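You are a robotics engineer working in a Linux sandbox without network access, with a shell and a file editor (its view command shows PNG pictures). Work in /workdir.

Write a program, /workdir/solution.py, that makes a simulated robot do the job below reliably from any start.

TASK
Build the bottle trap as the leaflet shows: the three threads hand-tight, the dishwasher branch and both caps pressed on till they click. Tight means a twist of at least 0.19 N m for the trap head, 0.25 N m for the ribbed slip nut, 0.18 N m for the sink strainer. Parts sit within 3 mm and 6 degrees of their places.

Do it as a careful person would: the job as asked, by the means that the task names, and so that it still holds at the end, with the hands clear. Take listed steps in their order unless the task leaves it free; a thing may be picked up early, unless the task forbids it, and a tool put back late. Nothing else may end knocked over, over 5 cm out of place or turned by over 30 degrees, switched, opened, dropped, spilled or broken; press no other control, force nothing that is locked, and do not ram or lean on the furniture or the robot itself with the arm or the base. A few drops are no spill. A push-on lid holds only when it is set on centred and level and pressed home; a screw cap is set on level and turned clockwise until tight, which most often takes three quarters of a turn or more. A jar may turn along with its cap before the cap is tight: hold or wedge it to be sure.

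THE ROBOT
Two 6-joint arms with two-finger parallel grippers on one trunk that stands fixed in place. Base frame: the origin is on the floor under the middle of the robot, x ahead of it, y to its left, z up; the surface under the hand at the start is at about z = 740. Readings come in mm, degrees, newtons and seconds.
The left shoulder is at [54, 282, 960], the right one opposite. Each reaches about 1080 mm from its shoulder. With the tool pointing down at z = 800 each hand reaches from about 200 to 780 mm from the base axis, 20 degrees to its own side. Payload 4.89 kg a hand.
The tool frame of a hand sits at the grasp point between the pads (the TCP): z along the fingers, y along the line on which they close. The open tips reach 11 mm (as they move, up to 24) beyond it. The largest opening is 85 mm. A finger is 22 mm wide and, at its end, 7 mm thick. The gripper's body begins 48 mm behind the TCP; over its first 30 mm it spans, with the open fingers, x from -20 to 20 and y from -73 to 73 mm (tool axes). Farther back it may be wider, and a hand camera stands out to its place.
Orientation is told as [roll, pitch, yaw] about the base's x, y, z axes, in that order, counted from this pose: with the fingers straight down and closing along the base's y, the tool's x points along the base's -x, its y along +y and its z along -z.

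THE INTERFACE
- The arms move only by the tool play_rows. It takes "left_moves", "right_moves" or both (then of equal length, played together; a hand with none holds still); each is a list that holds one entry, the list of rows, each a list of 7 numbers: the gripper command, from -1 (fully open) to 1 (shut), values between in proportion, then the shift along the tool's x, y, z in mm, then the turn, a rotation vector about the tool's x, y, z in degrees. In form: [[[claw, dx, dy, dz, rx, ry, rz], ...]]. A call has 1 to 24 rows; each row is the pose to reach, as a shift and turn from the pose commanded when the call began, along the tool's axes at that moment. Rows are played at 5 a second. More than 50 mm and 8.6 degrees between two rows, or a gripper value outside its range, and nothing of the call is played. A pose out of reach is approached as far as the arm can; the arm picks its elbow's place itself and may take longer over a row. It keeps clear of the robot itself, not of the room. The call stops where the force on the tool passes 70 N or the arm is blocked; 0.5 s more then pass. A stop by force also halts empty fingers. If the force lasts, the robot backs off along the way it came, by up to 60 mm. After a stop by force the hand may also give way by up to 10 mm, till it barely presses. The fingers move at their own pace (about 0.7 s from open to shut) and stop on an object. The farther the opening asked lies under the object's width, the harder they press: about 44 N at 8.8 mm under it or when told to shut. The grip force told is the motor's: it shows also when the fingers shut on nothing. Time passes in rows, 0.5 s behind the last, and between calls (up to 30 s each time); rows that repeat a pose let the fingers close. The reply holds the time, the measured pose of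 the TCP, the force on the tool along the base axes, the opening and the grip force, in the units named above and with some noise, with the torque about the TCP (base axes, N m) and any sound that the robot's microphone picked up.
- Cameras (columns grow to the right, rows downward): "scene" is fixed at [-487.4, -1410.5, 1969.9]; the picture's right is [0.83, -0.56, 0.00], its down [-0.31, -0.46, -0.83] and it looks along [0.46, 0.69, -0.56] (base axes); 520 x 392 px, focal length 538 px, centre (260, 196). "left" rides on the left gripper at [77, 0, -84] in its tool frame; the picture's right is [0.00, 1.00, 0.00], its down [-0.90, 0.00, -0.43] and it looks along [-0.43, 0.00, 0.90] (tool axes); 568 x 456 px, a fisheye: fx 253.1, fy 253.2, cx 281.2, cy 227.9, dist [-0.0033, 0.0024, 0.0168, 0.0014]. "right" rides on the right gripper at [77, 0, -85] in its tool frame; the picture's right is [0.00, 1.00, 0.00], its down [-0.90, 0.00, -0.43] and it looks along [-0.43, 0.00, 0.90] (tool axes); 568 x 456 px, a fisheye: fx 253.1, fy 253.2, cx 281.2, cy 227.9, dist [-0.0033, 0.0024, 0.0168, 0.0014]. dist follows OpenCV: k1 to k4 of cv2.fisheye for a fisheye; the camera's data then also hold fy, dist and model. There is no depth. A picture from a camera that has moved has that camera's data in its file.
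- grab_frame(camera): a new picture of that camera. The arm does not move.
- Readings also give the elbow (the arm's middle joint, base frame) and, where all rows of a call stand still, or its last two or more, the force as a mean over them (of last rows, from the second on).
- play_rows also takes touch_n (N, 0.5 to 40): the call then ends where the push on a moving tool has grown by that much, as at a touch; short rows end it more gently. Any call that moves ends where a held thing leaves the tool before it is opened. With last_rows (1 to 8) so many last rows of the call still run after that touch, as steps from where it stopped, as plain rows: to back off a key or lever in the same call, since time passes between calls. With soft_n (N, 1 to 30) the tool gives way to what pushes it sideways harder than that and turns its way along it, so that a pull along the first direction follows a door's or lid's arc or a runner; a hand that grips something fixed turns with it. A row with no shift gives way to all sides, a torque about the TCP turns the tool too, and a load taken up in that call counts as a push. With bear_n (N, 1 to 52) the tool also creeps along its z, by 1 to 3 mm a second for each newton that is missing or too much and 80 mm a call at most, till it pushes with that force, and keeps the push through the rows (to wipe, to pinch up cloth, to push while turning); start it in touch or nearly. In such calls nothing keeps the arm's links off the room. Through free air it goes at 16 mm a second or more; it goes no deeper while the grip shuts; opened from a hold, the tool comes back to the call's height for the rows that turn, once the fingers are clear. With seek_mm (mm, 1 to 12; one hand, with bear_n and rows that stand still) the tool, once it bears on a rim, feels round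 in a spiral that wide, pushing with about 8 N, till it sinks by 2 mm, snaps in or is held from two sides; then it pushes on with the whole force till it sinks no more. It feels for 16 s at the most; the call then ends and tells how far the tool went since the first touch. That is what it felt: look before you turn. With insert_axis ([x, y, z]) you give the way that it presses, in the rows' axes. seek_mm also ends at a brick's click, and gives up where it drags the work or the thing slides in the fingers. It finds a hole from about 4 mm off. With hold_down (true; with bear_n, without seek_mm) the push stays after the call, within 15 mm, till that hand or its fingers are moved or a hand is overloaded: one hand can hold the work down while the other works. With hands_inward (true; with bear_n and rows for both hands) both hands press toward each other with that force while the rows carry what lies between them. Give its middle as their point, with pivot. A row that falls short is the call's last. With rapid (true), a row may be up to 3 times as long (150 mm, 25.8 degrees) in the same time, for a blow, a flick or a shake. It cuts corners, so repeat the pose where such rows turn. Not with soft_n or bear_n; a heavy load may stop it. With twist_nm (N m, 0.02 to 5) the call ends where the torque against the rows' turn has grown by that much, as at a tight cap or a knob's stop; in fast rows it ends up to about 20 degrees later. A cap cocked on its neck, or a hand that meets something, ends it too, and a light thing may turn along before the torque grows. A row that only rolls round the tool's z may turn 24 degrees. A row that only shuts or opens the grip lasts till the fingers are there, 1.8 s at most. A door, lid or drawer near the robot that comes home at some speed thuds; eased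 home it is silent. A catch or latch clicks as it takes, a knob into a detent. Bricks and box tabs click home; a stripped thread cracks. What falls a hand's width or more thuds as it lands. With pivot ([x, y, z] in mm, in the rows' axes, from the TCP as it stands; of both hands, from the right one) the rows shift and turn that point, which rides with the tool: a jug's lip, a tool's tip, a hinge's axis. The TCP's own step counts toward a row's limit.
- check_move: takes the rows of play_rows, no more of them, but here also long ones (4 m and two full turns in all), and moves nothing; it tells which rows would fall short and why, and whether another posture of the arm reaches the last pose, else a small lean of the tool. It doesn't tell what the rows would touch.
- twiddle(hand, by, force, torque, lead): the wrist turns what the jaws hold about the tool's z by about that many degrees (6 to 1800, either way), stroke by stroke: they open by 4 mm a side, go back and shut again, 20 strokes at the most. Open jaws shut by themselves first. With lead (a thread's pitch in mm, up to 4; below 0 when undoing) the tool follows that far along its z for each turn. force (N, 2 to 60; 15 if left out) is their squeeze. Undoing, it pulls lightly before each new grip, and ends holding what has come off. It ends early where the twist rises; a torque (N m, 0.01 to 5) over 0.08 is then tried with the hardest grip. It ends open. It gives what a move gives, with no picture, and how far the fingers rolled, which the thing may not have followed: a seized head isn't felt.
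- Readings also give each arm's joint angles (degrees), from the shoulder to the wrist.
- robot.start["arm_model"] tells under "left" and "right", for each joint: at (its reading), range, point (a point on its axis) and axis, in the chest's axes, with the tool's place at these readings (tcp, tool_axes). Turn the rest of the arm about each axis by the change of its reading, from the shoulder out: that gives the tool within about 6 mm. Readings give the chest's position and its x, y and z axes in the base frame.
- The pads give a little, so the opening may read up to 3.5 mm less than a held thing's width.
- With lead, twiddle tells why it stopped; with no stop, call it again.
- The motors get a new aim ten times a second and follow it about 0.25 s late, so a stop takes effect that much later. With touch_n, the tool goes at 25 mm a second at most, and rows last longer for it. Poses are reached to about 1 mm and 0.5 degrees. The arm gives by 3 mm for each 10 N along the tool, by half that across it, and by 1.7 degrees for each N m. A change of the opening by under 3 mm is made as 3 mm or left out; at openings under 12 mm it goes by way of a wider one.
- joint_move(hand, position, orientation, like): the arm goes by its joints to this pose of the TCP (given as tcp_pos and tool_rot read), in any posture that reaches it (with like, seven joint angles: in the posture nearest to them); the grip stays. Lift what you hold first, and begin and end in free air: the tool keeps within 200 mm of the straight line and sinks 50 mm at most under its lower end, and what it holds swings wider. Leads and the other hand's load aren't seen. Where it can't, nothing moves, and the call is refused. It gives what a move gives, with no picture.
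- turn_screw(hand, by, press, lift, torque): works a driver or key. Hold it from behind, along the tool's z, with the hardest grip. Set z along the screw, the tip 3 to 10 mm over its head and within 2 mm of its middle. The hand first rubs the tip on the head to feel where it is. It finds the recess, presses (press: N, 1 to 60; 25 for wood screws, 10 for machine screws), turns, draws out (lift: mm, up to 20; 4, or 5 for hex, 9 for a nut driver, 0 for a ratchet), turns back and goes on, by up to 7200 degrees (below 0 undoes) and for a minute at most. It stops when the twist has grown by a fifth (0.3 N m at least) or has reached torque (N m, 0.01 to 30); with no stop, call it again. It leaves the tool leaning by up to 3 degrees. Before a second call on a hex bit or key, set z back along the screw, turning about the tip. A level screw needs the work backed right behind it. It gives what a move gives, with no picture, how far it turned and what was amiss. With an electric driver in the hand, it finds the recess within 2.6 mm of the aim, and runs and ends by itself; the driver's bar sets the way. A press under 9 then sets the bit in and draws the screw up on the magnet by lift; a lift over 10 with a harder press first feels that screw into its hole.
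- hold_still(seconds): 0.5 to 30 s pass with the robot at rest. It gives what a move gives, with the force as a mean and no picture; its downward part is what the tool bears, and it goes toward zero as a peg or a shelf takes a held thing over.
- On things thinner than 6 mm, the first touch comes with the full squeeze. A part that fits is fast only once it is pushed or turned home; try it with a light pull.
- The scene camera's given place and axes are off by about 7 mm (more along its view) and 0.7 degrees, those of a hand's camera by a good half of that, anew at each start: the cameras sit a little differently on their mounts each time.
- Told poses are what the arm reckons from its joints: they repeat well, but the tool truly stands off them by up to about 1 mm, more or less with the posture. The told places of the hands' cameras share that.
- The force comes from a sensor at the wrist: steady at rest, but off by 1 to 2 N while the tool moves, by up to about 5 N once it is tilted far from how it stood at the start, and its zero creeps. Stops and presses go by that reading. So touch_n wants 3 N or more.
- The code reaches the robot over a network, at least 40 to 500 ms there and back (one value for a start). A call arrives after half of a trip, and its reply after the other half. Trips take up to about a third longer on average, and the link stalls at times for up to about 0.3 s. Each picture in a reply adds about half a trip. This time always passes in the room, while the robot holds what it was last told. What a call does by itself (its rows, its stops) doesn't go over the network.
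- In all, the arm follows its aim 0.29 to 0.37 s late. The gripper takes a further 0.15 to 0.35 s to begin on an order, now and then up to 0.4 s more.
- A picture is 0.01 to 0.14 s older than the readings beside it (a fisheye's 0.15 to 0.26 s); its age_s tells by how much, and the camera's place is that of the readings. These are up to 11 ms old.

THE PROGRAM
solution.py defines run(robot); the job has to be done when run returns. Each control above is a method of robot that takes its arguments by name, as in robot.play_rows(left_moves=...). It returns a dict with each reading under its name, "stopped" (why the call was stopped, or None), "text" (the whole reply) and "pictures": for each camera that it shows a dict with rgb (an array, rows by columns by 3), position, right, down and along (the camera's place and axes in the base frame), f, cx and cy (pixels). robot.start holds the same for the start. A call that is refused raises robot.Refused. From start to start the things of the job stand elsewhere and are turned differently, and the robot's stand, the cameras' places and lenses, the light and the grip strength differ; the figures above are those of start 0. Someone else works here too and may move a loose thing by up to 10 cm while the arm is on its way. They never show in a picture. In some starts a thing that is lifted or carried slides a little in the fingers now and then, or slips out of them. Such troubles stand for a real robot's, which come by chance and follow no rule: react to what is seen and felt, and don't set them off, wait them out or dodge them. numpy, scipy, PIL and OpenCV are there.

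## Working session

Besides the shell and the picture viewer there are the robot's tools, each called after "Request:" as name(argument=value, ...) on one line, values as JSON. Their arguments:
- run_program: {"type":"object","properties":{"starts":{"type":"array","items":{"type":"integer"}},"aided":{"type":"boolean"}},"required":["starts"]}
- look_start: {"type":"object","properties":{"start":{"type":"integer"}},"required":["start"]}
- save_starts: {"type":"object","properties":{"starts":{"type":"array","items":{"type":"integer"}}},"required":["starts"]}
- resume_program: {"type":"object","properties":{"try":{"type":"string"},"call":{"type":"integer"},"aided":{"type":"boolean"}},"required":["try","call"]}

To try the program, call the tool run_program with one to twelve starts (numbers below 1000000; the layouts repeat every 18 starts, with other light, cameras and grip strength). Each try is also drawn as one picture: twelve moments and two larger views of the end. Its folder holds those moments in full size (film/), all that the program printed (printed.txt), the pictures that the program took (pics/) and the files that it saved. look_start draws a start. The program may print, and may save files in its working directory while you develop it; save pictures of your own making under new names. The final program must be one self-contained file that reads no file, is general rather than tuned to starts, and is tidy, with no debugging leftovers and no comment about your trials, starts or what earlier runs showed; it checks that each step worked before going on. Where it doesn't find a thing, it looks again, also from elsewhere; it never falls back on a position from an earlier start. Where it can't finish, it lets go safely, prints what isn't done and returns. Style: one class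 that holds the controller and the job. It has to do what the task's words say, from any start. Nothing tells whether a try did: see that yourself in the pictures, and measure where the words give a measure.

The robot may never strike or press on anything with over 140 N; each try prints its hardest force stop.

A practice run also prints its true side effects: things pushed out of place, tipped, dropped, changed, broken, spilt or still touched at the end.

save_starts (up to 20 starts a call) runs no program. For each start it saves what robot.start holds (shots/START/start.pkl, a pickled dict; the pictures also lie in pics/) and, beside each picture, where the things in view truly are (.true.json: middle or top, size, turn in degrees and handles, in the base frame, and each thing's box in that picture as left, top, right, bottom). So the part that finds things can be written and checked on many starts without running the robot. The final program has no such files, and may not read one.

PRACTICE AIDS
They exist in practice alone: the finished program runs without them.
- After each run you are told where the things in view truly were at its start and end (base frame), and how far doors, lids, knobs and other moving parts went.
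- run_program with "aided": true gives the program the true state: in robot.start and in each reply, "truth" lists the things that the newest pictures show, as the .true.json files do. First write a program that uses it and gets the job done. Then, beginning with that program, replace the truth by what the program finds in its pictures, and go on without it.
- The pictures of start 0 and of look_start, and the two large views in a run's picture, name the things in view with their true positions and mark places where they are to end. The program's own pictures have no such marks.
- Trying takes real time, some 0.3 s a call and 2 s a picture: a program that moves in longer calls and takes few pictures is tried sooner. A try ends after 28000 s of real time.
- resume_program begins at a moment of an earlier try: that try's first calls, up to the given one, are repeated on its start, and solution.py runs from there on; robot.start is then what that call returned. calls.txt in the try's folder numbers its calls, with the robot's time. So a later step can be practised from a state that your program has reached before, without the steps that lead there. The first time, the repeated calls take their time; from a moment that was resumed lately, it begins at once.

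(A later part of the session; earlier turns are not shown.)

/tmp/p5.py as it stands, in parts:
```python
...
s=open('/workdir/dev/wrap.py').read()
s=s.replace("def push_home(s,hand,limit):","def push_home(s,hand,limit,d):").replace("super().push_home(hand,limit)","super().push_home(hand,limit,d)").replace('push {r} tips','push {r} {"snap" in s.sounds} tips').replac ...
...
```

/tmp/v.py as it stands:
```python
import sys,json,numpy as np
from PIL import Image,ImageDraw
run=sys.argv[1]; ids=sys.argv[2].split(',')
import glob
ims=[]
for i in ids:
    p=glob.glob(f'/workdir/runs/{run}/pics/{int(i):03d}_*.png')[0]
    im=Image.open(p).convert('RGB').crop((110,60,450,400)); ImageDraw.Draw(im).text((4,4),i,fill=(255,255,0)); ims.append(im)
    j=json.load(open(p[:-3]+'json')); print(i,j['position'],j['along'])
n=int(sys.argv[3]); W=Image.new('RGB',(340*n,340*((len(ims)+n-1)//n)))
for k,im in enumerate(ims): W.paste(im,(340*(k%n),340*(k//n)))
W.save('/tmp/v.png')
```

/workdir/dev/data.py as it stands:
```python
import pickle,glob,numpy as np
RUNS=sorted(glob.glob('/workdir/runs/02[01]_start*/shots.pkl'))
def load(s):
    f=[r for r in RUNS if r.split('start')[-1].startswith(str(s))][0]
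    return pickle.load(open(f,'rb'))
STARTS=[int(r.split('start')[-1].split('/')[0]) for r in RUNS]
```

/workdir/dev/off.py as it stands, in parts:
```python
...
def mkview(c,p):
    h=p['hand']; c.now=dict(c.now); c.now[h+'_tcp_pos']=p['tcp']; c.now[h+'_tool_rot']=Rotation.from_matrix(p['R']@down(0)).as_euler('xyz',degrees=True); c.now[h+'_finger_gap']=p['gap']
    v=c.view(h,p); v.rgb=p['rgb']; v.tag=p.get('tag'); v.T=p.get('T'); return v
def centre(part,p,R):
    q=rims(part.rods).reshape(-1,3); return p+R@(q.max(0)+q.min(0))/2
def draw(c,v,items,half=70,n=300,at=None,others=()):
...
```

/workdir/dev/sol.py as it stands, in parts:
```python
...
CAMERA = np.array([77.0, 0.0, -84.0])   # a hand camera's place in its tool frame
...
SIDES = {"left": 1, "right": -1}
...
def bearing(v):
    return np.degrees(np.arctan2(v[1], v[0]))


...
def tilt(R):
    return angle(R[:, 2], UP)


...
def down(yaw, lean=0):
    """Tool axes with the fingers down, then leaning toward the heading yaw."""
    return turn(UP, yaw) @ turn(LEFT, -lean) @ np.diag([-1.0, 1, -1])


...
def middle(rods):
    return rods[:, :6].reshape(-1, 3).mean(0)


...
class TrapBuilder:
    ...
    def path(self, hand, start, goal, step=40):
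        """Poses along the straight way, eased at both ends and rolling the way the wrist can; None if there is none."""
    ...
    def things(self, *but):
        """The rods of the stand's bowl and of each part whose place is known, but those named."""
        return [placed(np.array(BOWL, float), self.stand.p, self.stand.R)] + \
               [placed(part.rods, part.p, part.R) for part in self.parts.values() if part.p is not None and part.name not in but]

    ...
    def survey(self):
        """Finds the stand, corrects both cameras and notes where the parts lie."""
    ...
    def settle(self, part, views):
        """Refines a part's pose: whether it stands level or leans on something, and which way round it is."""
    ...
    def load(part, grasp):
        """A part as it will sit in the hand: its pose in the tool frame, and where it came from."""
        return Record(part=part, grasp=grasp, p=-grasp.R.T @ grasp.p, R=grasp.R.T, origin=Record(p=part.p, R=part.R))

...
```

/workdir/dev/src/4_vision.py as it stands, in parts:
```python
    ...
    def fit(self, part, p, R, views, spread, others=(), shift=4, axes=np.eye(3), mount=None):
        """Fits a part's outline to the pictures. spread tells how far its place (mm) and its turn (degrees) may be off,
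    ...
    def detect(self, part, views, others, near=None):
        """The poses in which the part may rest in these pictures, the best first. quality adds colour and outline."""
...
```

```bash
cd /workdir; ls runs/044_start294/pics | grep png | tr '\n' ' '; echo; cat dev/src/6_find.py | sed -n 45,200p
```

```text
000_left.png 000_right.png 000_scene.png 007_right.png 013_right.png 018_right.png 022_right.png 025_right.png 029_right.png 033_right.png 038_left.png 044_left.png 049_left.png 053_left.png 057_left.png 060_left.png 064_left.png 070_left.png 074_left.png 077_left.png 089_left.png 099_left.png 103_left.png 107_left.png 112_left.png 115_left.png 145_left.png 155_left.png 158_left.png 165_right.png 169_right.png 172_right.png 190_left.png 193_left.png 198_left.png 204_left.png 208_left.png 212_left.png 219_left.png 222_left.png 226_left.png 233_left.png 236_left.png 241_left.png 247_left.png 250_left.png 255_left.png 261_left.png 264_left.png 269_left.png 275_left.png 278_left.png 283_left.png 289_left.png 292_left.png 297_left.png 303_left.png 306_left.png 311_left.png 317_left.png 320_left.png 325_left.png 
        for offset in offsets:
            p = self.within_reach(hand, at_height(place + [ahead, SIDES[hand] * offset, 0], 1010))
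            if self.stand.p is None:
                self.go(hand, p, down(0))
            else:
                self.travel(hand, p, down(0))
            views.append(self.snap(hand))
        return views

    def find_stand(self, hand):
        for x, y in ((620, 60), (680, -60), (560, 200), (520, -40)):
            self.go(hand, self.within_reach(hand, np.array([x, y, 1050.0])), down(0))
            for place in self.plate_places(self.snap(hand)):
                views = self.calibrate(hand, place)
                if views:
                    return views
        raise RuntimeError("the stand is not to be seen")

    def survey(self):
        """Finds the stand, corrects both cameras and notes where the parts lie."""
        views = []
        for hand in SIDES:
            self.go(hand, np.array([430, 430 * SIDES[hand], 1080.0]), down(0))
        for hand in ("right", "left"):
            views += self.find_stand(hand)[2:] + self.sweep(hand, self.stand.p, (270, 420))
            self.park(hand)
        self.spot(views)

    def spot(self, views):
        """Looks in these pictures for every loose part whose place is not known."""
        for part in (self.parts[name] for name in SEARCH_ORDER):
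            found = self.detect(part, views, self.things()) if part.p is None else []
            if found and found[0].quality > 0.95 and found[0].score > 0.15:
                part.p, part.R = found[0].p, found[0].R

    def search(self, attempt):
        """Surveys the table anew for missing parts, from other places at each attempt."""
        ahead, nudge = ((-40, 0), (20, 70), (-90, 35))[attempt % 3]
        views = []
        for hand in SIDES:
            self.park(OTHER[hand])
            views += self.sweep(hand, self.stand.p, np.array([70, 230, 390]) + nudge, ahead)
        self.spot(views)

    def locate(self, part):
        """Measures a loose part's pose from close by, with a hand that can take it there: if possible the one that is to
        fit it. Looks for it again if it is not where it was."""
        for attempt in range(6):
            if part.p is None:
                self.search(attempt)
                continue
            part.hand = part.fitter if self.serves(part.fitter, part, part.p) else OTHER[part.fitter]
            self.park(OTHER[part.hand])
            centre = part.p + part.R @ middle(part.rods)
            views = self.look_at(part.hand, centre, near=150 + int(0.4 * abs(part.rods[:, :6]).max()))
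            self.review(views, centre, part.name)
            found = self.detect(part, views, self.things(part.name), near=centre)
            if not found or found[0].quality < 0.95 or found[0].score < 0.15:
                part.p = None
                continue
            part.p, part.R = found[0].p, found[0].R
            if apart(part.p + part.R @ middle(part.rods), centre) < 25:
                self.settle(part, views)
                return views
        raise LookupError(f"the {part.name} is not to be found")

    def review(self, views, centre, but):
        """Checks that the loose parts round a place are still where they were."""
        for part in self.parts.values():
            if part.p is None or part.on or part.name == but or apart(part.p, centre) > 220:
                continue
            others = self.things(part.name)
            if self.fit(part, part.p, part.R, views, [2, 2, 1, 2, 2, 2], others, shift=2).support < 0.35:
                found = self.detect(part, views, others, near=part.p)
                if found and found[0].quality > 1.2:
                    part.p, part.R = found[0].p, found[0].R

    def settle(self, part, views):
        """Refines a part's pose: whether it stands level or leans on something, and which way round it is."""
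        others, mid = self.things(part.name), middle(part.rods)
        best = self.propped(part, self.fit(part, part.p, part.R, views, [5, 5, 3, 2, 2, 5], others, shift=2), views, others)
        part.p, part.R = best.p, best.R
        if part.mouth and not self.faces_right_way(part, views):
            pose = self.fit(part, *self.end_over_end(part, part), views, [3, 3, 3, 4, 4, 4], others, shift=2)
            part.p, part.R = pose.p, pose.R
        if not 6 < tilt(part.R) < 174:
            R = swing(part.R[:, 2], np.sign(part.R[2, 2]) * UP) @ part.R
            p = part.p + part.R @ mid - R @ mid
            gap = lowest(placed(part.rods, p, R)) - self.level(p) - 8 * self.on_peg(part, p)
            pose = self.fit(part, p - gap * (abs(gap) < 4.5) * UP, R, views, [3, 3, 0.3, 0.01, 0.01, 3], others, shift=1)
            part.p, part.R = pose.p, pose.R
        part.last = Record(p=part.p, R=part.R)

    @staticmethod
    def end_over_end(part, pose):
        """The pose with the part's ends swapped."""
        return pose.p + pose.R[:, 2] * part.rods[:, 5].max(), pose.R @ turn(AHEAD, 180)

    def faces_right_way(self, part, views):
        """Whether the ends of a part are as its pose says. The closed end of a cup or cap is evenly shaded.
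        The tube's ends look alike: its top is taken to point as it did or, once it has fallen, away from where it stood."""
        if part.mouth == "both":
            last = part.last or self.stand
            away = unit(at_height(part.p + part.R @ middle(part.rods) - last.p, 0))
            return part.R[:, 2] @ (last.R[:, 2] + 0.3 * last.R[2, 2] * away) > 0
        ends = [(part.p, -part.R[:, 2]), (part.p + part.R[:, 2] * part.rods[:, 5].max(), part.R[:, 2])]
        rough = []
        for end, normal in ends:
            pose = abs(normal[2]) < 0.5 and self.outlook(part.hand, end, bearing(-normal), 40, 150)
            if pose and self.route(part.hand, *pose):
                self.travel(part.hand, *pose)
                views.append(self.snap(part.hand))
            disc = np.array([[r * heading(w) for w in range(0, 360, 15)] for r in np.linspace(2, part.rods[0, 7] + 0.5, 8)])
            plane, spreads = np.c_[np.ones(disc.size // 3), disc.reshape(-1, 3)[:, :2]], []
            for view in views:
                if normal @ unit(self.eye(view) - end) > 0.6:
                    shade = self.sample(view, view.hues[..., 0].copy(), disc @ part.R.T + end).ravel()
                    spreads.append((shade - plane @ np.linalg.lstsq(plane, shade, rcond=None)[0]).std())
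            rough.append(min(spreads, default=0.1))
        return (rough[0] > rough[1]) == (part.mouth == "down")
```

```bash
cd /workdir && sed -n 1,60p dev/src/7_grasp.py | head -24; sed -n 100,330p dev/src/7_grasp.py
```

```text
    # ---------------------------------------------------------------- taking and putting down

    def serves(self, hand, part, place):
        """Whether a hand can look at a part at this place, take it and lift it clear."""
        return self.reachable(hand, (at_height(place, 960 + 0.6 * part.rods[:, 5].max()), down(0)))

    def grasp_room(self, part, grasp, p, R, floor=6):
        """The room round the open hand, on its way in to this grasp of a part at this pose."""
        q, Q = p + R @ grasp.p, R @ grasp.R
        points = hand_points(grasp.opening) @ Q.T + q
        if not self.reachable(part.hand, (q, Q), (q - 60 * Q[:, 2], Q)):
            return -1
        return min(self.clearance(points - back * Q[:, 2], part.name, floor=floor) for back in (0, 22, 45))

    @staticmethod
    def encloses(part, grasp):
        """Whether the open hand gets round the part, and only its pads touch it as they shut."""
        return all(distance(hand_points(gap) @ grasp.R.T + grasp.p - back * grasp.R[:, 2], part.rods).min() > spare
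                   for gap, back, spare in ((grasp.width, 0, -0.6), (grasp.opening, 0, 3), (grasp.opening, 20, 3)))

    @staticmethod
    def axial_grasp(part):
        return Record(p=(part.grip[0] + tip(part.grip[1])) * UP, R=down(0))

    def free_spots(self, part, near):
        """Places on the board, clear of the trap, with room to spare and near this point: the best few."""
        spots = [self.stand.p + self.stand.R @ [x, y, 0] for x in range(-165, 70, 15) for y in range(-315, 316, 15)
                 if np.hypot(x, y) > 150 and not (abs(x) < 90 and -190 < y < 0)]
        spots = [spot for spot in spots if all(self.serves(hand, part, spot) for hand in {part.hand, part.fitter})]
        rods = np.vstack([*self.things(part.name), self.pegs()])
        room = np.minimum(distance(np.array(spots) + 10 * UP, rods), self.stand.p[0] + 105 - np.array(spots)[:, 0])
        best = []
        for i in np.argsort(0.08 * apart(np.array(spots), near) - np.minimum(room, 95)):
            if len(best) < 5 and all(apart(spots[i], other) > 50 for other in best):
                best.append(spots[i])
        return best

    def resting_place(self, load, start, attitude=np.eye(3)):
        """Where and how turned to put down a load that is carried from start, leaning as in this attitude; None if nowhere.
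        A part that is laid on its side is best taken again if its top points to the robot."""
        part, places = load.part, []
        grasp, outside = Record(p=-load.R.T @ load.p, R=load.R.T, opening=load.grasp.opening), skin(part.rods)
        for rank, spot in enumerate(self.free_spots(part, load.origin.p)):
            for yaw in range(0, 360, 30):
                R = turn(UP, yaw) @ attitude
                points = outside @ R.T
                p = spot - at_height(R @ middle(part.rods[:1]), points[:, 2].min())
                room = min(self.grasp_room(part, grasp, p, R), 14)
                around = room > 6 and self.clearance((points + p)[points[:, 2] + p[2] > BOARD + 6], part.name, floor=99)
                if around > 12:
                    merit = room - 2 * rank + min(around, 40) / 4 - 5 * (tilt(R) > 45) * (1 + R[0, 2])
                    places.append(Record(p=p, R=R, merit=merit - 0.01 * np.linalg.norm(rotvec(start[1].T @ R @ grasp.R))))
            if len(places) > 5 and max(place.merit for place in places) > 20 - 2 * rank:
                break
        return next((place for place in sorted(places, key=lambda place: -place.merit)[:8]
                     if self.route(part.hand, place.p + place.R @ grasp.p + 40 * UP, place.R @ grasp.R, start, load)), None)

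    def take(self, part, grasp, views):
        """Looks once more from just above the part, then goes down by touch and grips it."""
        hand = part.hand
        self.gap[hand] = min(grasp.opening, 85)
        self.travel(hand, *self.approach(part, grasp))
        view, others, give = self.snap(hand), self.things(part.name), 1 if tilt(part.R) > 1 else 0.01
        check = self.fit(part, part.p, part.R, [view], [6, 6, 0.1, give, give, 3], others, shift=5)
        if check.support < 0.3 or apart(self.approach(check, grasp, 0)[0], self.approach(part, grasp, 0)[0]) > 3.5:
            raise RuntimeError("it is no longer where it was")
        self.review([view], part.p, part.name)
        if self.grasp_room(part, grasp, part.p, part.R) < 2:
            raise RuntimeError("something has come in the way")
        pose = self.fit(part, part.p, part.R, views + [view], [3, 3, 0.1, give, give, 2], others, shift=1)
        part.p, part.R = pose.p, pose.R
        self.go(hand, *self.approach(part, grasp, 25))
        if self.go(hand, *self.approach(part, grasp, 0), step=5, touch_n=5):
            raise RuntimeError("the fingers met something on the way to it")
        self.close_on(part, grasp)
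        self.held[hand], part.p = self.load(part, grasp), None

    def pick(self, part, grasp, views):
        self.take(part, grasp, views)
        self.shift(part.hand, 14 * UP, step=4)
        if not self.gripping(part.hand):
            raise RuntimeError("it did not come up with the hand")
        self.shift(part.hand, 30 * UP, step=15)

    def pinch(self, hand):
        """The grip force, as a mean of several readings."""
        readings = []
        for _ in range(4):
            self.stay(hand, rows=1)
            readings.append(self.now[hand + "_finger_force"])
            if readings[0] > 1.3:
                break
        return np.mean(readings)

    def gripping(self, hand):
        if self.held[hand].part.way == "soft":
            return self.pinch(hand) > 0.17
        return self.now[hand + "_finger_gap"] > self.gap[hand] + 1.5

    def close_on(self, part, grasp):
        """Shuts the jaws on a part. A rubber ring is pinched just so far that it holds, yet stays round and free of its peg."""
        hand, ask = part.hand, grasp.width - grasp.squeeze
        if part.way != "soft":
            if abs(self.grip(hand, ask) - grasp.width) < 3.5 and self.now[hand + "_finger_force"] > 5:
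                return
        for _ in range(16 * (part.way == "soft")):
            self.grip(hand, ask)
            force = self.pinch(hand)
            if 0.22 < force < 0.7:
                return
            ask += 0.33 * ((force > 1.2) - (force < 0.5) * 1)
            self.grip(hand, grasp.width + 5)
        raise RuntimeError("the jaws did not get hold of it")

    def let_go(self, hand, back=45):
        """Opens the jaws a little and draws the hand back along its axis."""
        held, (p, R) = self.held[hand], self.pose(hand)
        if held:
            held.part.p, held.part.R, self.held[hand] = p + R @ held.p, R @ held.R, None
            held.part.last = Record(p=held.part.p, R=held.part.R)
        self.aim[hand] = p, self.aim[hand][1]
        self.grip(hand, held.grasp.opening if held else self.now[hand + "_finger_gap"] + 10)
        way = [p - d * R[:, 2] for d in range(10, back + 5, 5) if self.joints(hand, p - (d + 10) * R[:, 2], R) is not None]
        if way:
            self.go(hand, way[0], step=5)
            self.go(hand, way[-1], step=20)

    def put_down(self, hand, place):
        """Lowers what the hand holds to a resting place till it touches, and lets go."""
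        held = self.held[hand]
        R = place.R @ held.R.T
        p = place.p - R @ held.p
        self.travel(hand, p + 40 * UP, R)
        self.go(hand, p + 8 * UP, step=15, touch_n=5) or self.go(hand, p - 6 * UP, step=1.5, touch_n=3)
        self.let_go(hand)

    def relocate(self, part, views, options):
        """Moves a part to a free spot by the best of these options, each a grasp and the attitude to put it down in.
        Returns whether there was room for any."""
        plans = []
        for grasp, attitude in sorted(options, key=lambda option: -option[0].merit)[:20]:
            if len(plans) < 3 and self.route(part.hand, *self.approach(part, grasp)):
                p, R = self.approach(part, grasp, 0)
                place = self.resting_place(self.load(part, grasp), (p + 44 * UP, R), attitude)
                plans += [(grasp, place)] * bool(place)
        if plans:
            grasp, place = max(plans, key=lambda plan: plan[0].merit + plan[1].merit)
            self.pick(part, grasp, views)
            self.put_down(part.hand, place)
        return bool(plans)

    def stand_up(self, part, views):
        """Turns a part upright by taking it at a slant and putting it down at another. One that is upside down is first
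        laid on its side."""
        grasps, steepest = list(self.side_grasps(part)), min(55 + 0.6 * part.rods[:, 5].max(), 92)
        return any(self.relocate(part, views, [(g, turn(g.R[:, 1], lean * np.sign(np.cross(g.R[:, 2], g.R[:, 1]) @ UP + 1e-9)))
                                               for g in grasps if abs(angle(g.R[:, 2], -UP) - lean) < steepest])
                   for lean in ((90,) if tilt(part.R) > 135 else (0, 10)))

    def carry_off(self, part, views):
        return self.relocate(part, views, [(grasp, part.R) for grasp in self.loose_grasps(part)])

    def shift_about(self, part, views):
        """Gets a part that can't be taken from above into a better pose or place, with either hand."""
        for way, part.hand in product((self.stand_up, self.carry_off), (part.hand, OTHER[part.hand])):
            self.park(OTHER[part.hand])
            if way(part, views):
                return True
        return False

    def clear_round(self, part):
        """Moves the nearest loose part away from one that can't be taken. Returns whether there is one near."""
        points = skin(placed(part.rods, part.p, part.R))
        gaps = {other.name: distance(points, placed(other.rods, other.p, other.R)).min() for other in self.parts.values()
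                if other is not part and other.p is not None and not other.on and not self.on_peg(other, other.p)}
        return any(gaps[name] < 70 and self.persist(self.parts[name], self.move_away, 2) for name in sorted(gaps, key=gaps.get))

    def fetch(self, part, make_room=True):
        """Gets a part into the hand that is to fit it, held along its axis; by way of the other hand if need be."""
        for _ in range(8):
            views = self.locate(part)
            grasp = tilt(part.R) < 40 and self.top_grasp(part)
            if not grasp:
                if self.shift_about(part, views) or make_room and self.clear_round(part):
                    continue
                raise RuntimeError("there is no room to take it")
            self.pick(part, grasp, views)
            if part.hand == part.fitter:
                return
            self.set_aside(part.hand)
        raise RuntimeError("it does not stay upright")

    def set_aside(self, hand):
        """Puts what the hand holds upright on a free spot of the board, or else back where it was."""
        self.put_down(hand, self.resting_place(self.held[hand], self.aim[hand]) or self.held[hand].origin)
```

```bash
cd /workdir && python3 /tmp/v.py 044_start294 190,193,198,204,208,212,219,226 4
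```

```text
190 [537.9, 407.0, 935.3] [0.4331, -0.0031, -0.9013]
193 [677.5, 487.3, 935.0] [-0.215, -0.3749, -0.9018]
198 [737.6, 388.8, 920.5] [-0.4965, -0.0303, -0.8675]
204 [539.6, 406.0, 935.6] [0.4285, 0.0028, -0.9035]
208 [679.5, 486.6, 934.9] [-0.2207, -0.3719, -0.9017]
212 [737.6, 389.2, 919.7] [-0.4971, -0.0298, -0.8672]
219 [540.5, 404.6, 936.4] [0.4256, 0.0057, -0.9049]
226 [737.3, 389.7, 920.6] [-0.4965, -0.0299, -0.8675]
```

View /tmp/v.png

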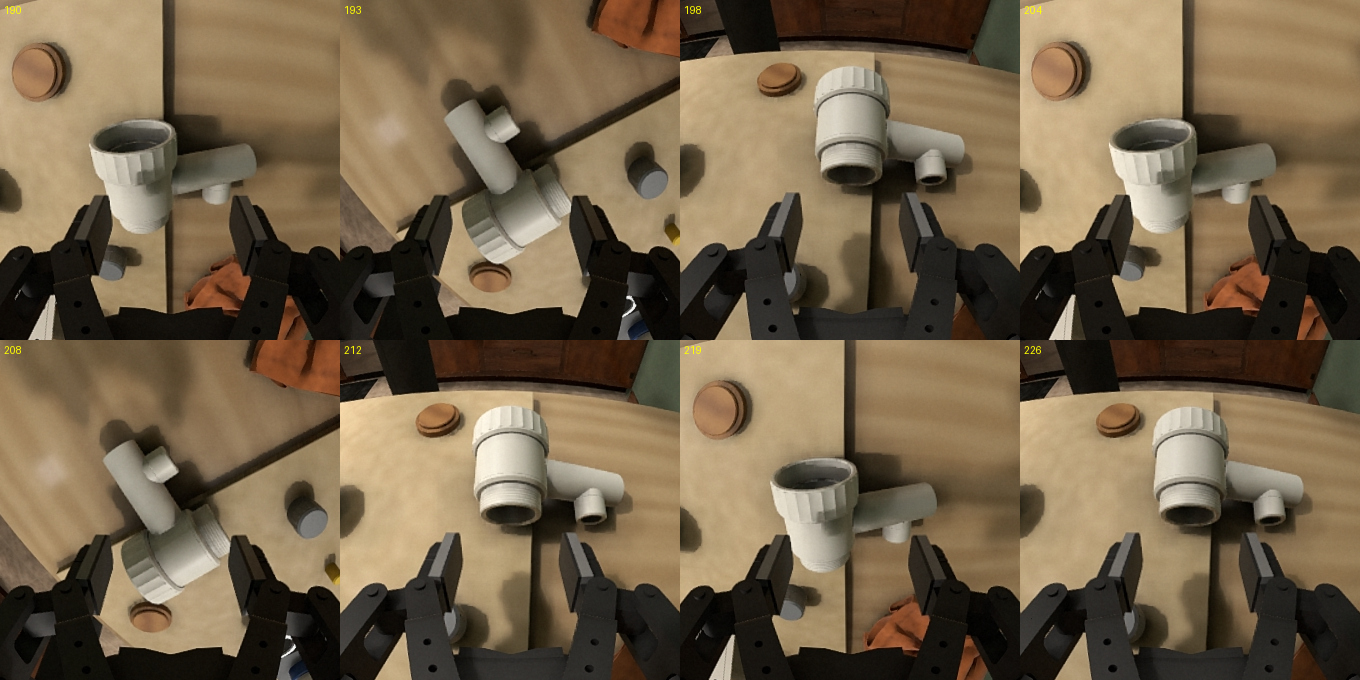

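```bash
cd /workdir && cat > dev/replay.py <<'E'
"""offline replay of an unaided run's pictures"""
from off import *
import json,os
class Replay(TrapBuilder):
    def __init__(s,run):
        super().__init__(Record(start=pickle.load(open('/workdir/shots/0/start.pkl','rb'))))
        s.dir=glob.glob(f'/workdir/runs/{run}*')[0]+'/pics/'
        s.ids=sorted((int(f.split('_')[0]),f[:-4]) for f in os.listdir(s.dir) if f.endswith('.png') and not f.startswith('000'))
        s.rel={h:np.array([json.load(open(s.dir+f'000_{h}.json'))[k] for k in('right','down','along')])@down(0) for h in SIDES}
        s.i=0; s.live=True
        st=f'/tmp/st_{run}.pkl'
        if os.path.exists(st):
            d=pickle.load(open(st,'rb')); s.mount,s.wood,s.stand=d[:3]
            for n,(p,R) in d[3].items(): s.parts[n].p,s.parts[n].R=p,R
        else:
            s.survey(); pickle.dump((s.mount,s.wood,s.stand,{n:(q.p,q.R) for n,q in s.parts.items()}),open(st,'wb'))
    def pic(s,i,gap=85):
        name=dict(s.ids)[i]; h=name.split('_')[1]; j=json.load(open(s.dir+name+'.json'))
        u,_,w=np.linalg.svd(np.array([j['right'],j['down'],j['along']]).T@s.rel[h]); R=u@w
        tcp=np.array(j['position'])-R@CAMERA; s.aim[h]=(tcp,R)
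        return mkview(s,dict(j,hand=h,rgb=cv2.imread(s.dir+name+'.png')[...,::-1].copy(),R=R,tcp=tcp,gap=gap))
    def snap(s,hand):
        v=s.pic(s.ids[s.i][0]); s.i+=1; assert v.hand==hand,(s.i,hand); return v
    def go(s,*a,**k): pass
    shift=travel=park=stay=go
def desc(part,q):
    up=q.R[2]; return f"c={np.round(centre(part,q.p,q.R),1)} tilt={tilt(q.R):.0f} xz={np.degrees(np.arcsin(q.R[2,0])):.0f} yaw={bearing(q.R[:,0]):.0f} sup={getattr(q,'support',0):.2f} score={getattr(q,'score',0):.2f}"
E
sed -n 186,260p dev/src/4_vision.py; cat > /tmp/r1.py <<'E'
import sys; sys.path.insert(0,'/workdir/dev')
from replay import *
c=Replay('044_start294'); h=c.parts['trap head']; print(c.stand.p,desc(h,h))
views=[c.pic(204),c.pic(208)]; v=c.pic(212,60)
found=c.detect(h,views,c.things(h.name),near=h.p+h.R@middle(h.rods))
for q in found[:4]: print(desc(h,q))
h.p,h.R=found[0].p,found[0].R; c.settle(h,views); print(desc(h,h))
k=c.fit(h,h.p,h.R,[v],[6,6,.1,1,1,3],c.things(h.name),shift=5); print(desc(h,k))
cv2.imwrite('/tmp/v.png',np.hstack([draw(c,w,[(h,h.p,h.R)],half=100,n=420) for w in views+[v]]))
E
OMP_NUM_THREADS=1 python3 /tmp/r1.py
```

```text
                R = turn(heading(way), 22) @ pose.R
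                leaning = self.fit(part, centre - R @ mid, R, views, [5, 5, 6, 12, 12, 12], others, shift=3)
                if leaning.support > max(best.support, pose.support + 0.08):
                    best = leaning
        return best

    def detect(self, part, views, others, near=None):
        """The poses in which the part may rest in these pictures, the best first. quality adds colour and outline."""
        views = [(view, self.evidence(part, view, others)) for view in views]
        mid, rough, found = middle(part.rods), [], []
        for seed in self.seeds(part, views, near):
            best = sorted(views, key=lambda v: apart(v[0].position, seed)
                          - 500 * self.sample(*v, seed[None, None] + 20 * UP)[0, 0, 1])[:3]
            levels = set(self.level(seed + 22 * np.array([heading(way) for way in range(0, 360, 45)])))
            rests = list(product([(0, 0)] + part.rests, levels))
            if len(levels) > 1 and len(part.rods) < 3 and not part.ring:
                rests.append((LEANING[0], min(levels)))
            for (lean, roll), ground in rests:
                yaws = range(0, 180 if lean == 90 else 360, 20) if part.aim is not None or lean % 180 else [0]
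                turns = [turn(UP, yaw) @ turn(LEFT, lean) @ turn(UP, roll) for yaw in yaws]
                score, centre, R = self.match(part, best, seed, ground, turns, 15 + abs(part.rods[:, :6]).max() / 2.5)
                if not any(np.linalg.norm(centre - p) < 6 and Q[2, 2] == R[2, 2] and np.trace(Q.T @ R) > 2.7
                           for _, p, Q, *_ in rough):
                    rough.append((score, centre, R, ground, best, len(yaws) > 1))
        for _, centre, R, ground, best, turning in sorted(rough, key=lambda r: -r[0])[:8]:
            for fan in (6, 2):
                turns = [turn(UP, fan * k) @ R for k in range(-2 * turning, 2 * turning + 1)]
                score, centre, R = self.match(part, best, centre, ground, turns, 12)
            give = 8 if 1 < tilt(R) < 179 else 0.01
            pose = self.fit(part, centre - R @ mid, R, [view for view, _ in best], [9, 9, 3, give, give, 8], others, shift=3)
            if pose.support < 0.55 and score > 0.25 and len(found) < 3:
                pose = self.propped(part, pose, [view for view, _ in best], others)
            pose.score, pose.quality = score, score + pose.support
            found.append(pose)
        return sorted(found, key=lambda pose: -pose.quality)
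Traceback (most recent call last):
  File "/workdir/dev/sol.py", line 368, in play
    self.now = self.robot.play_rows(**{hand + "_moves": [rows]}, **options)
               ^^^^^^^^^^^^^^^^^^^^
AttributeError: 'types.SimpleNamespace' object has no attribute 'play_rows'

During handling of the above exception, another exception occurred:

Traceback (most recent call last):
  File "/tmp/r1.py", line 3, in <module>
    c=Replay('044_start294'); h=c.parts['trap head']; print(c.stand.p,desc(h,h))
  File "/workdir/dev/replay.py", line 16, in __init__
    s.survey(); pickle.dump((s.mount,s.wood,s.stand,{n:(q.p,q.R) for n,q in s.parts.items()}),open(st,'wb'))
    ~~~~~~~~^^
  File "/workdir/dev/sol.py", line 819, in survey
    views += self.find_stand(hand)[2:] + self.sweep(hand, self.stand.p, (270, 420))
             ~~~~~~~~~~~~~~~^^^^^^
  File "/workdir/dev/sol.py", line 808, in find_stand
    views = self.calibrate(hand, place)
  File "/workdir/dev/sol.py", line 769, in calibrate
    self.roll(hand, roll - self.wrist_roll(hand), 20)
    ~~~~~~~~~^^^^^^^^^^^^^^^^^^^^^^^^^^^^^^^^^^^^^^^^
  File "/workdir/dev/sol.py", line 414, in roll
    stopped = self.play(hand, [(self.aim[hand][0], Q) for _, Q in poses[i:i + rows]], **options)
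  File "/workdir/dev/sol.py", line 369, in play
    except self.robot.Refused as refusal:
           ^^^^^^^^^^^^^^^^^^
AttributeError: 'types.SimpleNamespace' object has no attribute 'Refused'
```

View /tmp/v.png

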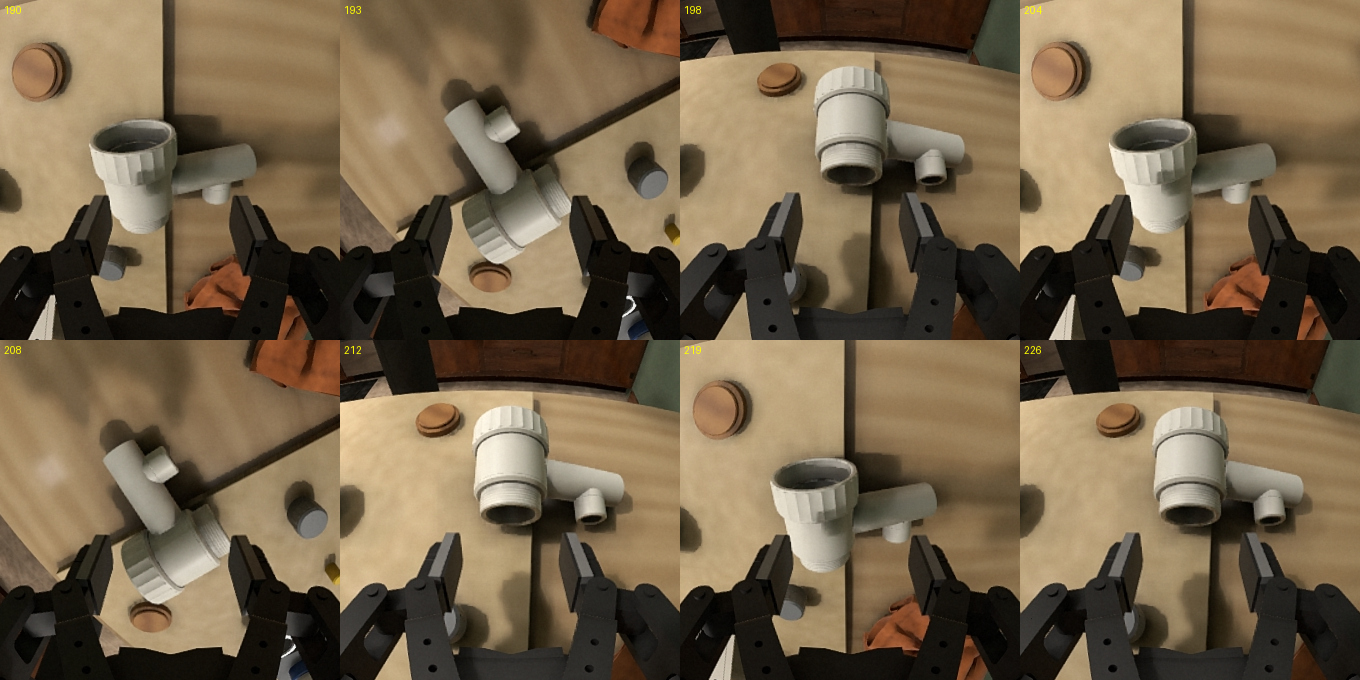

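```bash
cd /workdir && sed -i 's/shift=travel=park=stay=go/shift=travel=park=stay=roll=play=go/' dev/replay.py; sed -n 150,186p dev/src/4_vision.py; OMP_NUM_THREADS=1 python3 /tmp/r1.py
```

```text
            for rods in shapes:
                body = np.zeros((2 * m + 1, 2 * m + 1), np.float32)
                paint(body, flat(rods) + m, 1)
                band = cv2.dilate(body, np.ones((5, 5))) - body
                if standing_tall:       # lower down it mirrors the board's colour
                    body[:] = 0
                    paint(body, flat(np.array([post(rods[0, 6], top[2] - 15, top[2] + 15)])) + m, 1)
                elif len(rods) == 1 and 1 < rods[0, 5] < 15:
                    paint(body, flat(rods, inner=True)[:, 16:] + m, 0)
                layers.append(cv2.matchTemplate(image, body / body.sum() - band / band.sum(), cv2.TM_CCORR) / 2)
            scores = scores + np.array(layers) / len(views)
        i, j, k = np.unravel_index(scores.argmax(), scores.shape)
        return scores.max(), centre + [(j - n) * cell, (k - n) * cell, 0], turns[i]

    def seeds(self, part, views, near):
        """Places on the table that show the part's colour, for a ring all round them, the likeliest first."""
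        grid = self.stand.p + np.dstack(np.broadcast_arrays(np.arange(-230, 220, 4.0)[:, None], np.arange(-600, 540, 4.0), 0))
        heat, radii = 0, 4 * np.hypot(*np.mgrid[-8:9, -8:9])
        wall = abs(radii - part.rods[0, 6] + 4) < 5
        kernel = 2 * wall / wall.sum() - ~wall / (~wall).sum()
        for z in (4, 12) if part.ring else (12, 35, 150)[:2 + (part.rods[0, 5] > 100)]:
            total = sum(self.sample(view, evidence, grid + z * UP) * np.exp(-(apart(grid, view.position) / 300) ** 2)[..., None]
                        for view, evidence in views)
            share = total[..., 0] / (total[..., 1] + 0.3)
            heat = np.maximum(heat, cv2.filter2D(np.maximum(share, 0), -1, kernel) if part.ring else
                              cv2.GaussianBlur(np.maximum(share, 0), (0, 0), min(part.rods[:, 6].max() / 8, 3)))
        peaks = (heat == maximum_filter(heat, 13)) & (heat > 0.08) & (near is None or apart(grid, near) < 150)
        return list(grid[peaks][np.argsort(-heat[peaks])[:12]]) + ([] if near is None else [near])

    def propped(self, part, pose, views, others):
        """The part leaning on a step or on something beside it, if there is any and that fits clearly better."""
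        mid, best = middle(part.rods), pose
        centre, reach = pose.p + pose.R @ mid, np.linalg.norm(rims(part.rods) - mid, axis=2).max()
        around = at_height(centre, BOARD + 8) + reach * np.array([heading(way) for way in range(0, 360, 20)])
        if np.ptp(self.level(around)) > 0 or self.clearance(around, part.name, floor=99) < 3:
            for way in range(0, 360, 60):
                R = turn(heading(way), 22) @ pose.R
[685.02492024  51.32181828 751.89416967] c=[623.1 413.1 773. ] tilt=94 xz=-16 yaw=95 sup=0.00 score=0.00
c=[624.9 413.  774.7] tilt=95 xz=-10 yaw=94 sup=0.60 score=0.64
c=[625.3 413.5 782.1] tilt=95 xz=4 yaw=94 sup=0.53 score=0.53
c=[623.8 412.7 773. ] tilt=111 xz=-5 yaw=93 sup=0.34 score=0.50
c=[627.3 409.9 768.7] tilt=97 xz=-8 yaw=100 sup=0.35 score=0.46
c=[624.9 413.  774.5] tilt=95 xz=-10 yaw=94 sup=0.00 score=0.00
c=[629.5 413.8 774.3] tilt=95 xz=-11 yaw=94 sup=0.61 score=0.00
```

View /tmp/v.png

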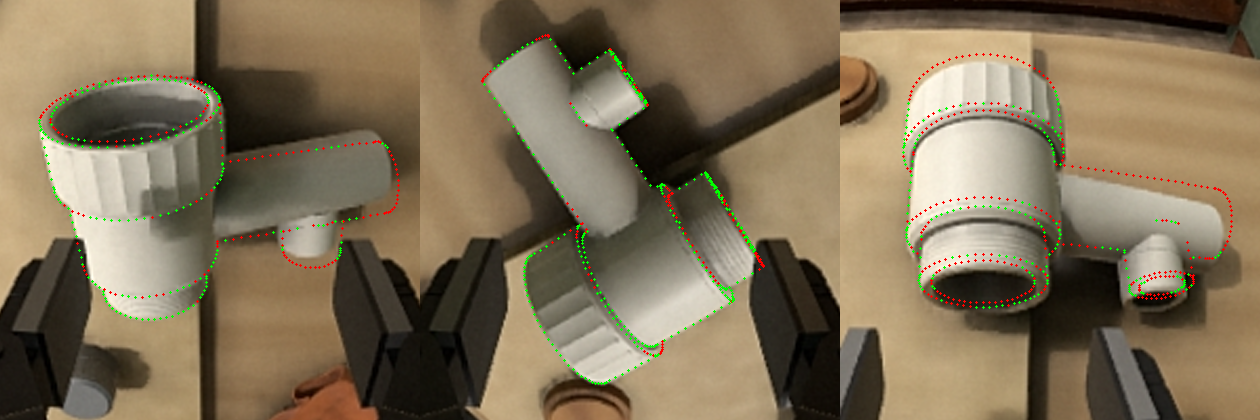

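```bash
cd /workdir && python3 - <<'E'
import json,os
for run in ('044_start290','044_start293'):
    d=f'runs/{run}/pics/'; out=[]
    for f in sorted((f for f in os.listdir(d) if f.endswith('.json')),key=lambda f:int(f.split('_')[0])):
        j=json.load(open(d+f)); p,a=j['position'],j['along']; t=(p[2]-760)/-a[2] if a[2]<-.1 else 0
        out.append(f"{int(f.split('_')[0])}{f.split('_')[1][0]}({p[0]+t*a[0]:.0f},{p[1]+t*a[1]:.0f})")
    print(run,len(out),' '.join(out[40:150] if '290' in run else out[78:125]))
E
```

```text
044_start290 174 269l(745,184) 278l(717,-159) 288l(680,-137) 291l(593,-139) 296l(531,284) 300l(524,271) 303l(524,277) 316l(520,273) 319l(520,285) 322l(574,172) 325l(575,156) 329l(536,146) 333l(614,177) 336l(575,161) 351l(597,133) 354l(586,134) 357l(607,145) 372l(595,134) 377l(585,119) 380l(550,121) 384l(632,144) 387l(591,133) 393l(604,139) 398l(596,125) 401l(554,123) 405l(628,143) 408l(590,133) 423l(599,135) 426l(585,134) 429l(604,143) 444l(594,134) 448l(585,119) 451l(550,119) 456l(632,142) 459l(592,131) 465l(604,137) 468l(588,137) 471l(555,121) 476l(627,141) 479l(590,130) 485l(604,137) 489l(596,123) 492l(555,121) 496l(628,141) 500l(590,131) 506l(604,137) 510l(596,123) 513l(555,121) 517l(628,141) 520l(590,131) 527l(604,137) 530l(588,137) 533l(555,120) 537l(628,141) 540l(591,131) 546l(604,137) 549l(589,138) 553l(554,121) 557l(628,141) 560l(592,131) 566l(604,137) 569l(588,137) 572l(555,121) 576l(627,141) 580l(590,131) 586l(604,137) 590l(596,123) 593l(554,121) 597l(628,141) 600l(592,132) 615l(584,120) 619l(576,108) 622l(578,116) 631l(719,-161) 645l(684,-142) 648l(590,-140) 653r(623,-424) 656r(606,-432) 659r(580,-469) 668r(788,-11) 679r(712,-51) 682r(597,16) 685r(491,-200) 689r(491,-181) 692r(488,-187) 701r(739,-23) 711r(678,-26) 715r(636,-99) 719r(448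,-269) 722r(438,-286) 725r(443,-283) 734r(582,45) 786r(682,-23) 789r(586,-23) 792r(591,-197) 797r(590,-195) 800r(597,-193) 811r(590,-197) 815r(589,-197) 819r(614,-184) 823r(614,-183) 828r(588,-197) 843r(471,-74) 846r(469,-73) 851l(738,90) 854l(739,251) 858l(739,410) 862r(740,-190) 865r(739,-352) 868r(739,-511)
044_start293 332 493r(627,26) 497r(586,-46) 500r(420,30) 504r(410,13) 507r(415,16) 516r(531,97) 566r(633,29) 569r(585,-53) 572r(536,-189) 575r(534,-190) 579r(536,-198) 587r(584,128) 602r(586,99) 605r(669,-47) 610r(443,-388) 613r(478,-388) 618r(451,-399) 633r(404,-315) 636r(426,-302) 640r(416,-314) 655r(405,-314) 658r(425,-302) 662r(415,-314) 677r(404,-315) 680r(426,-302) 684r(415,-314) 699r(405,-314) 702r(425,-302) 706r(415,-314) 721r(404,-314) 724r(426,-326) 728r(415,-314) 742r(405,-315) 746r(426,-301) 750r(415,-314) 764r(404,-315) 767r(425,-302) 772r(415,-314) 789r(405,-315) 792r(425,-326) 796r(415,-314) 811r(404,-314) 814r(425,-326) 818r(415,-314) 832r(405,-315) 835r(426,-302) 840r(416,-313)
```

```bash
cd /workdir && python3 /tmp/v.py 044_start290 319,322,325,329,333,336,351,354,357,377,380,387 4 >/dev/null; cp /tmp/v.png /tmp/va.png; python3 /tmp/v.py 044_start290 792,800,811,815,819,823,828,843 4 > /dev/null; cp /tmp/v.png /tmp/vb.png; python3 /tmp/v.py 044_start293 610,618,633,636,640,655,658,662 4 >/dev/null
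```

```text
(no output)
```

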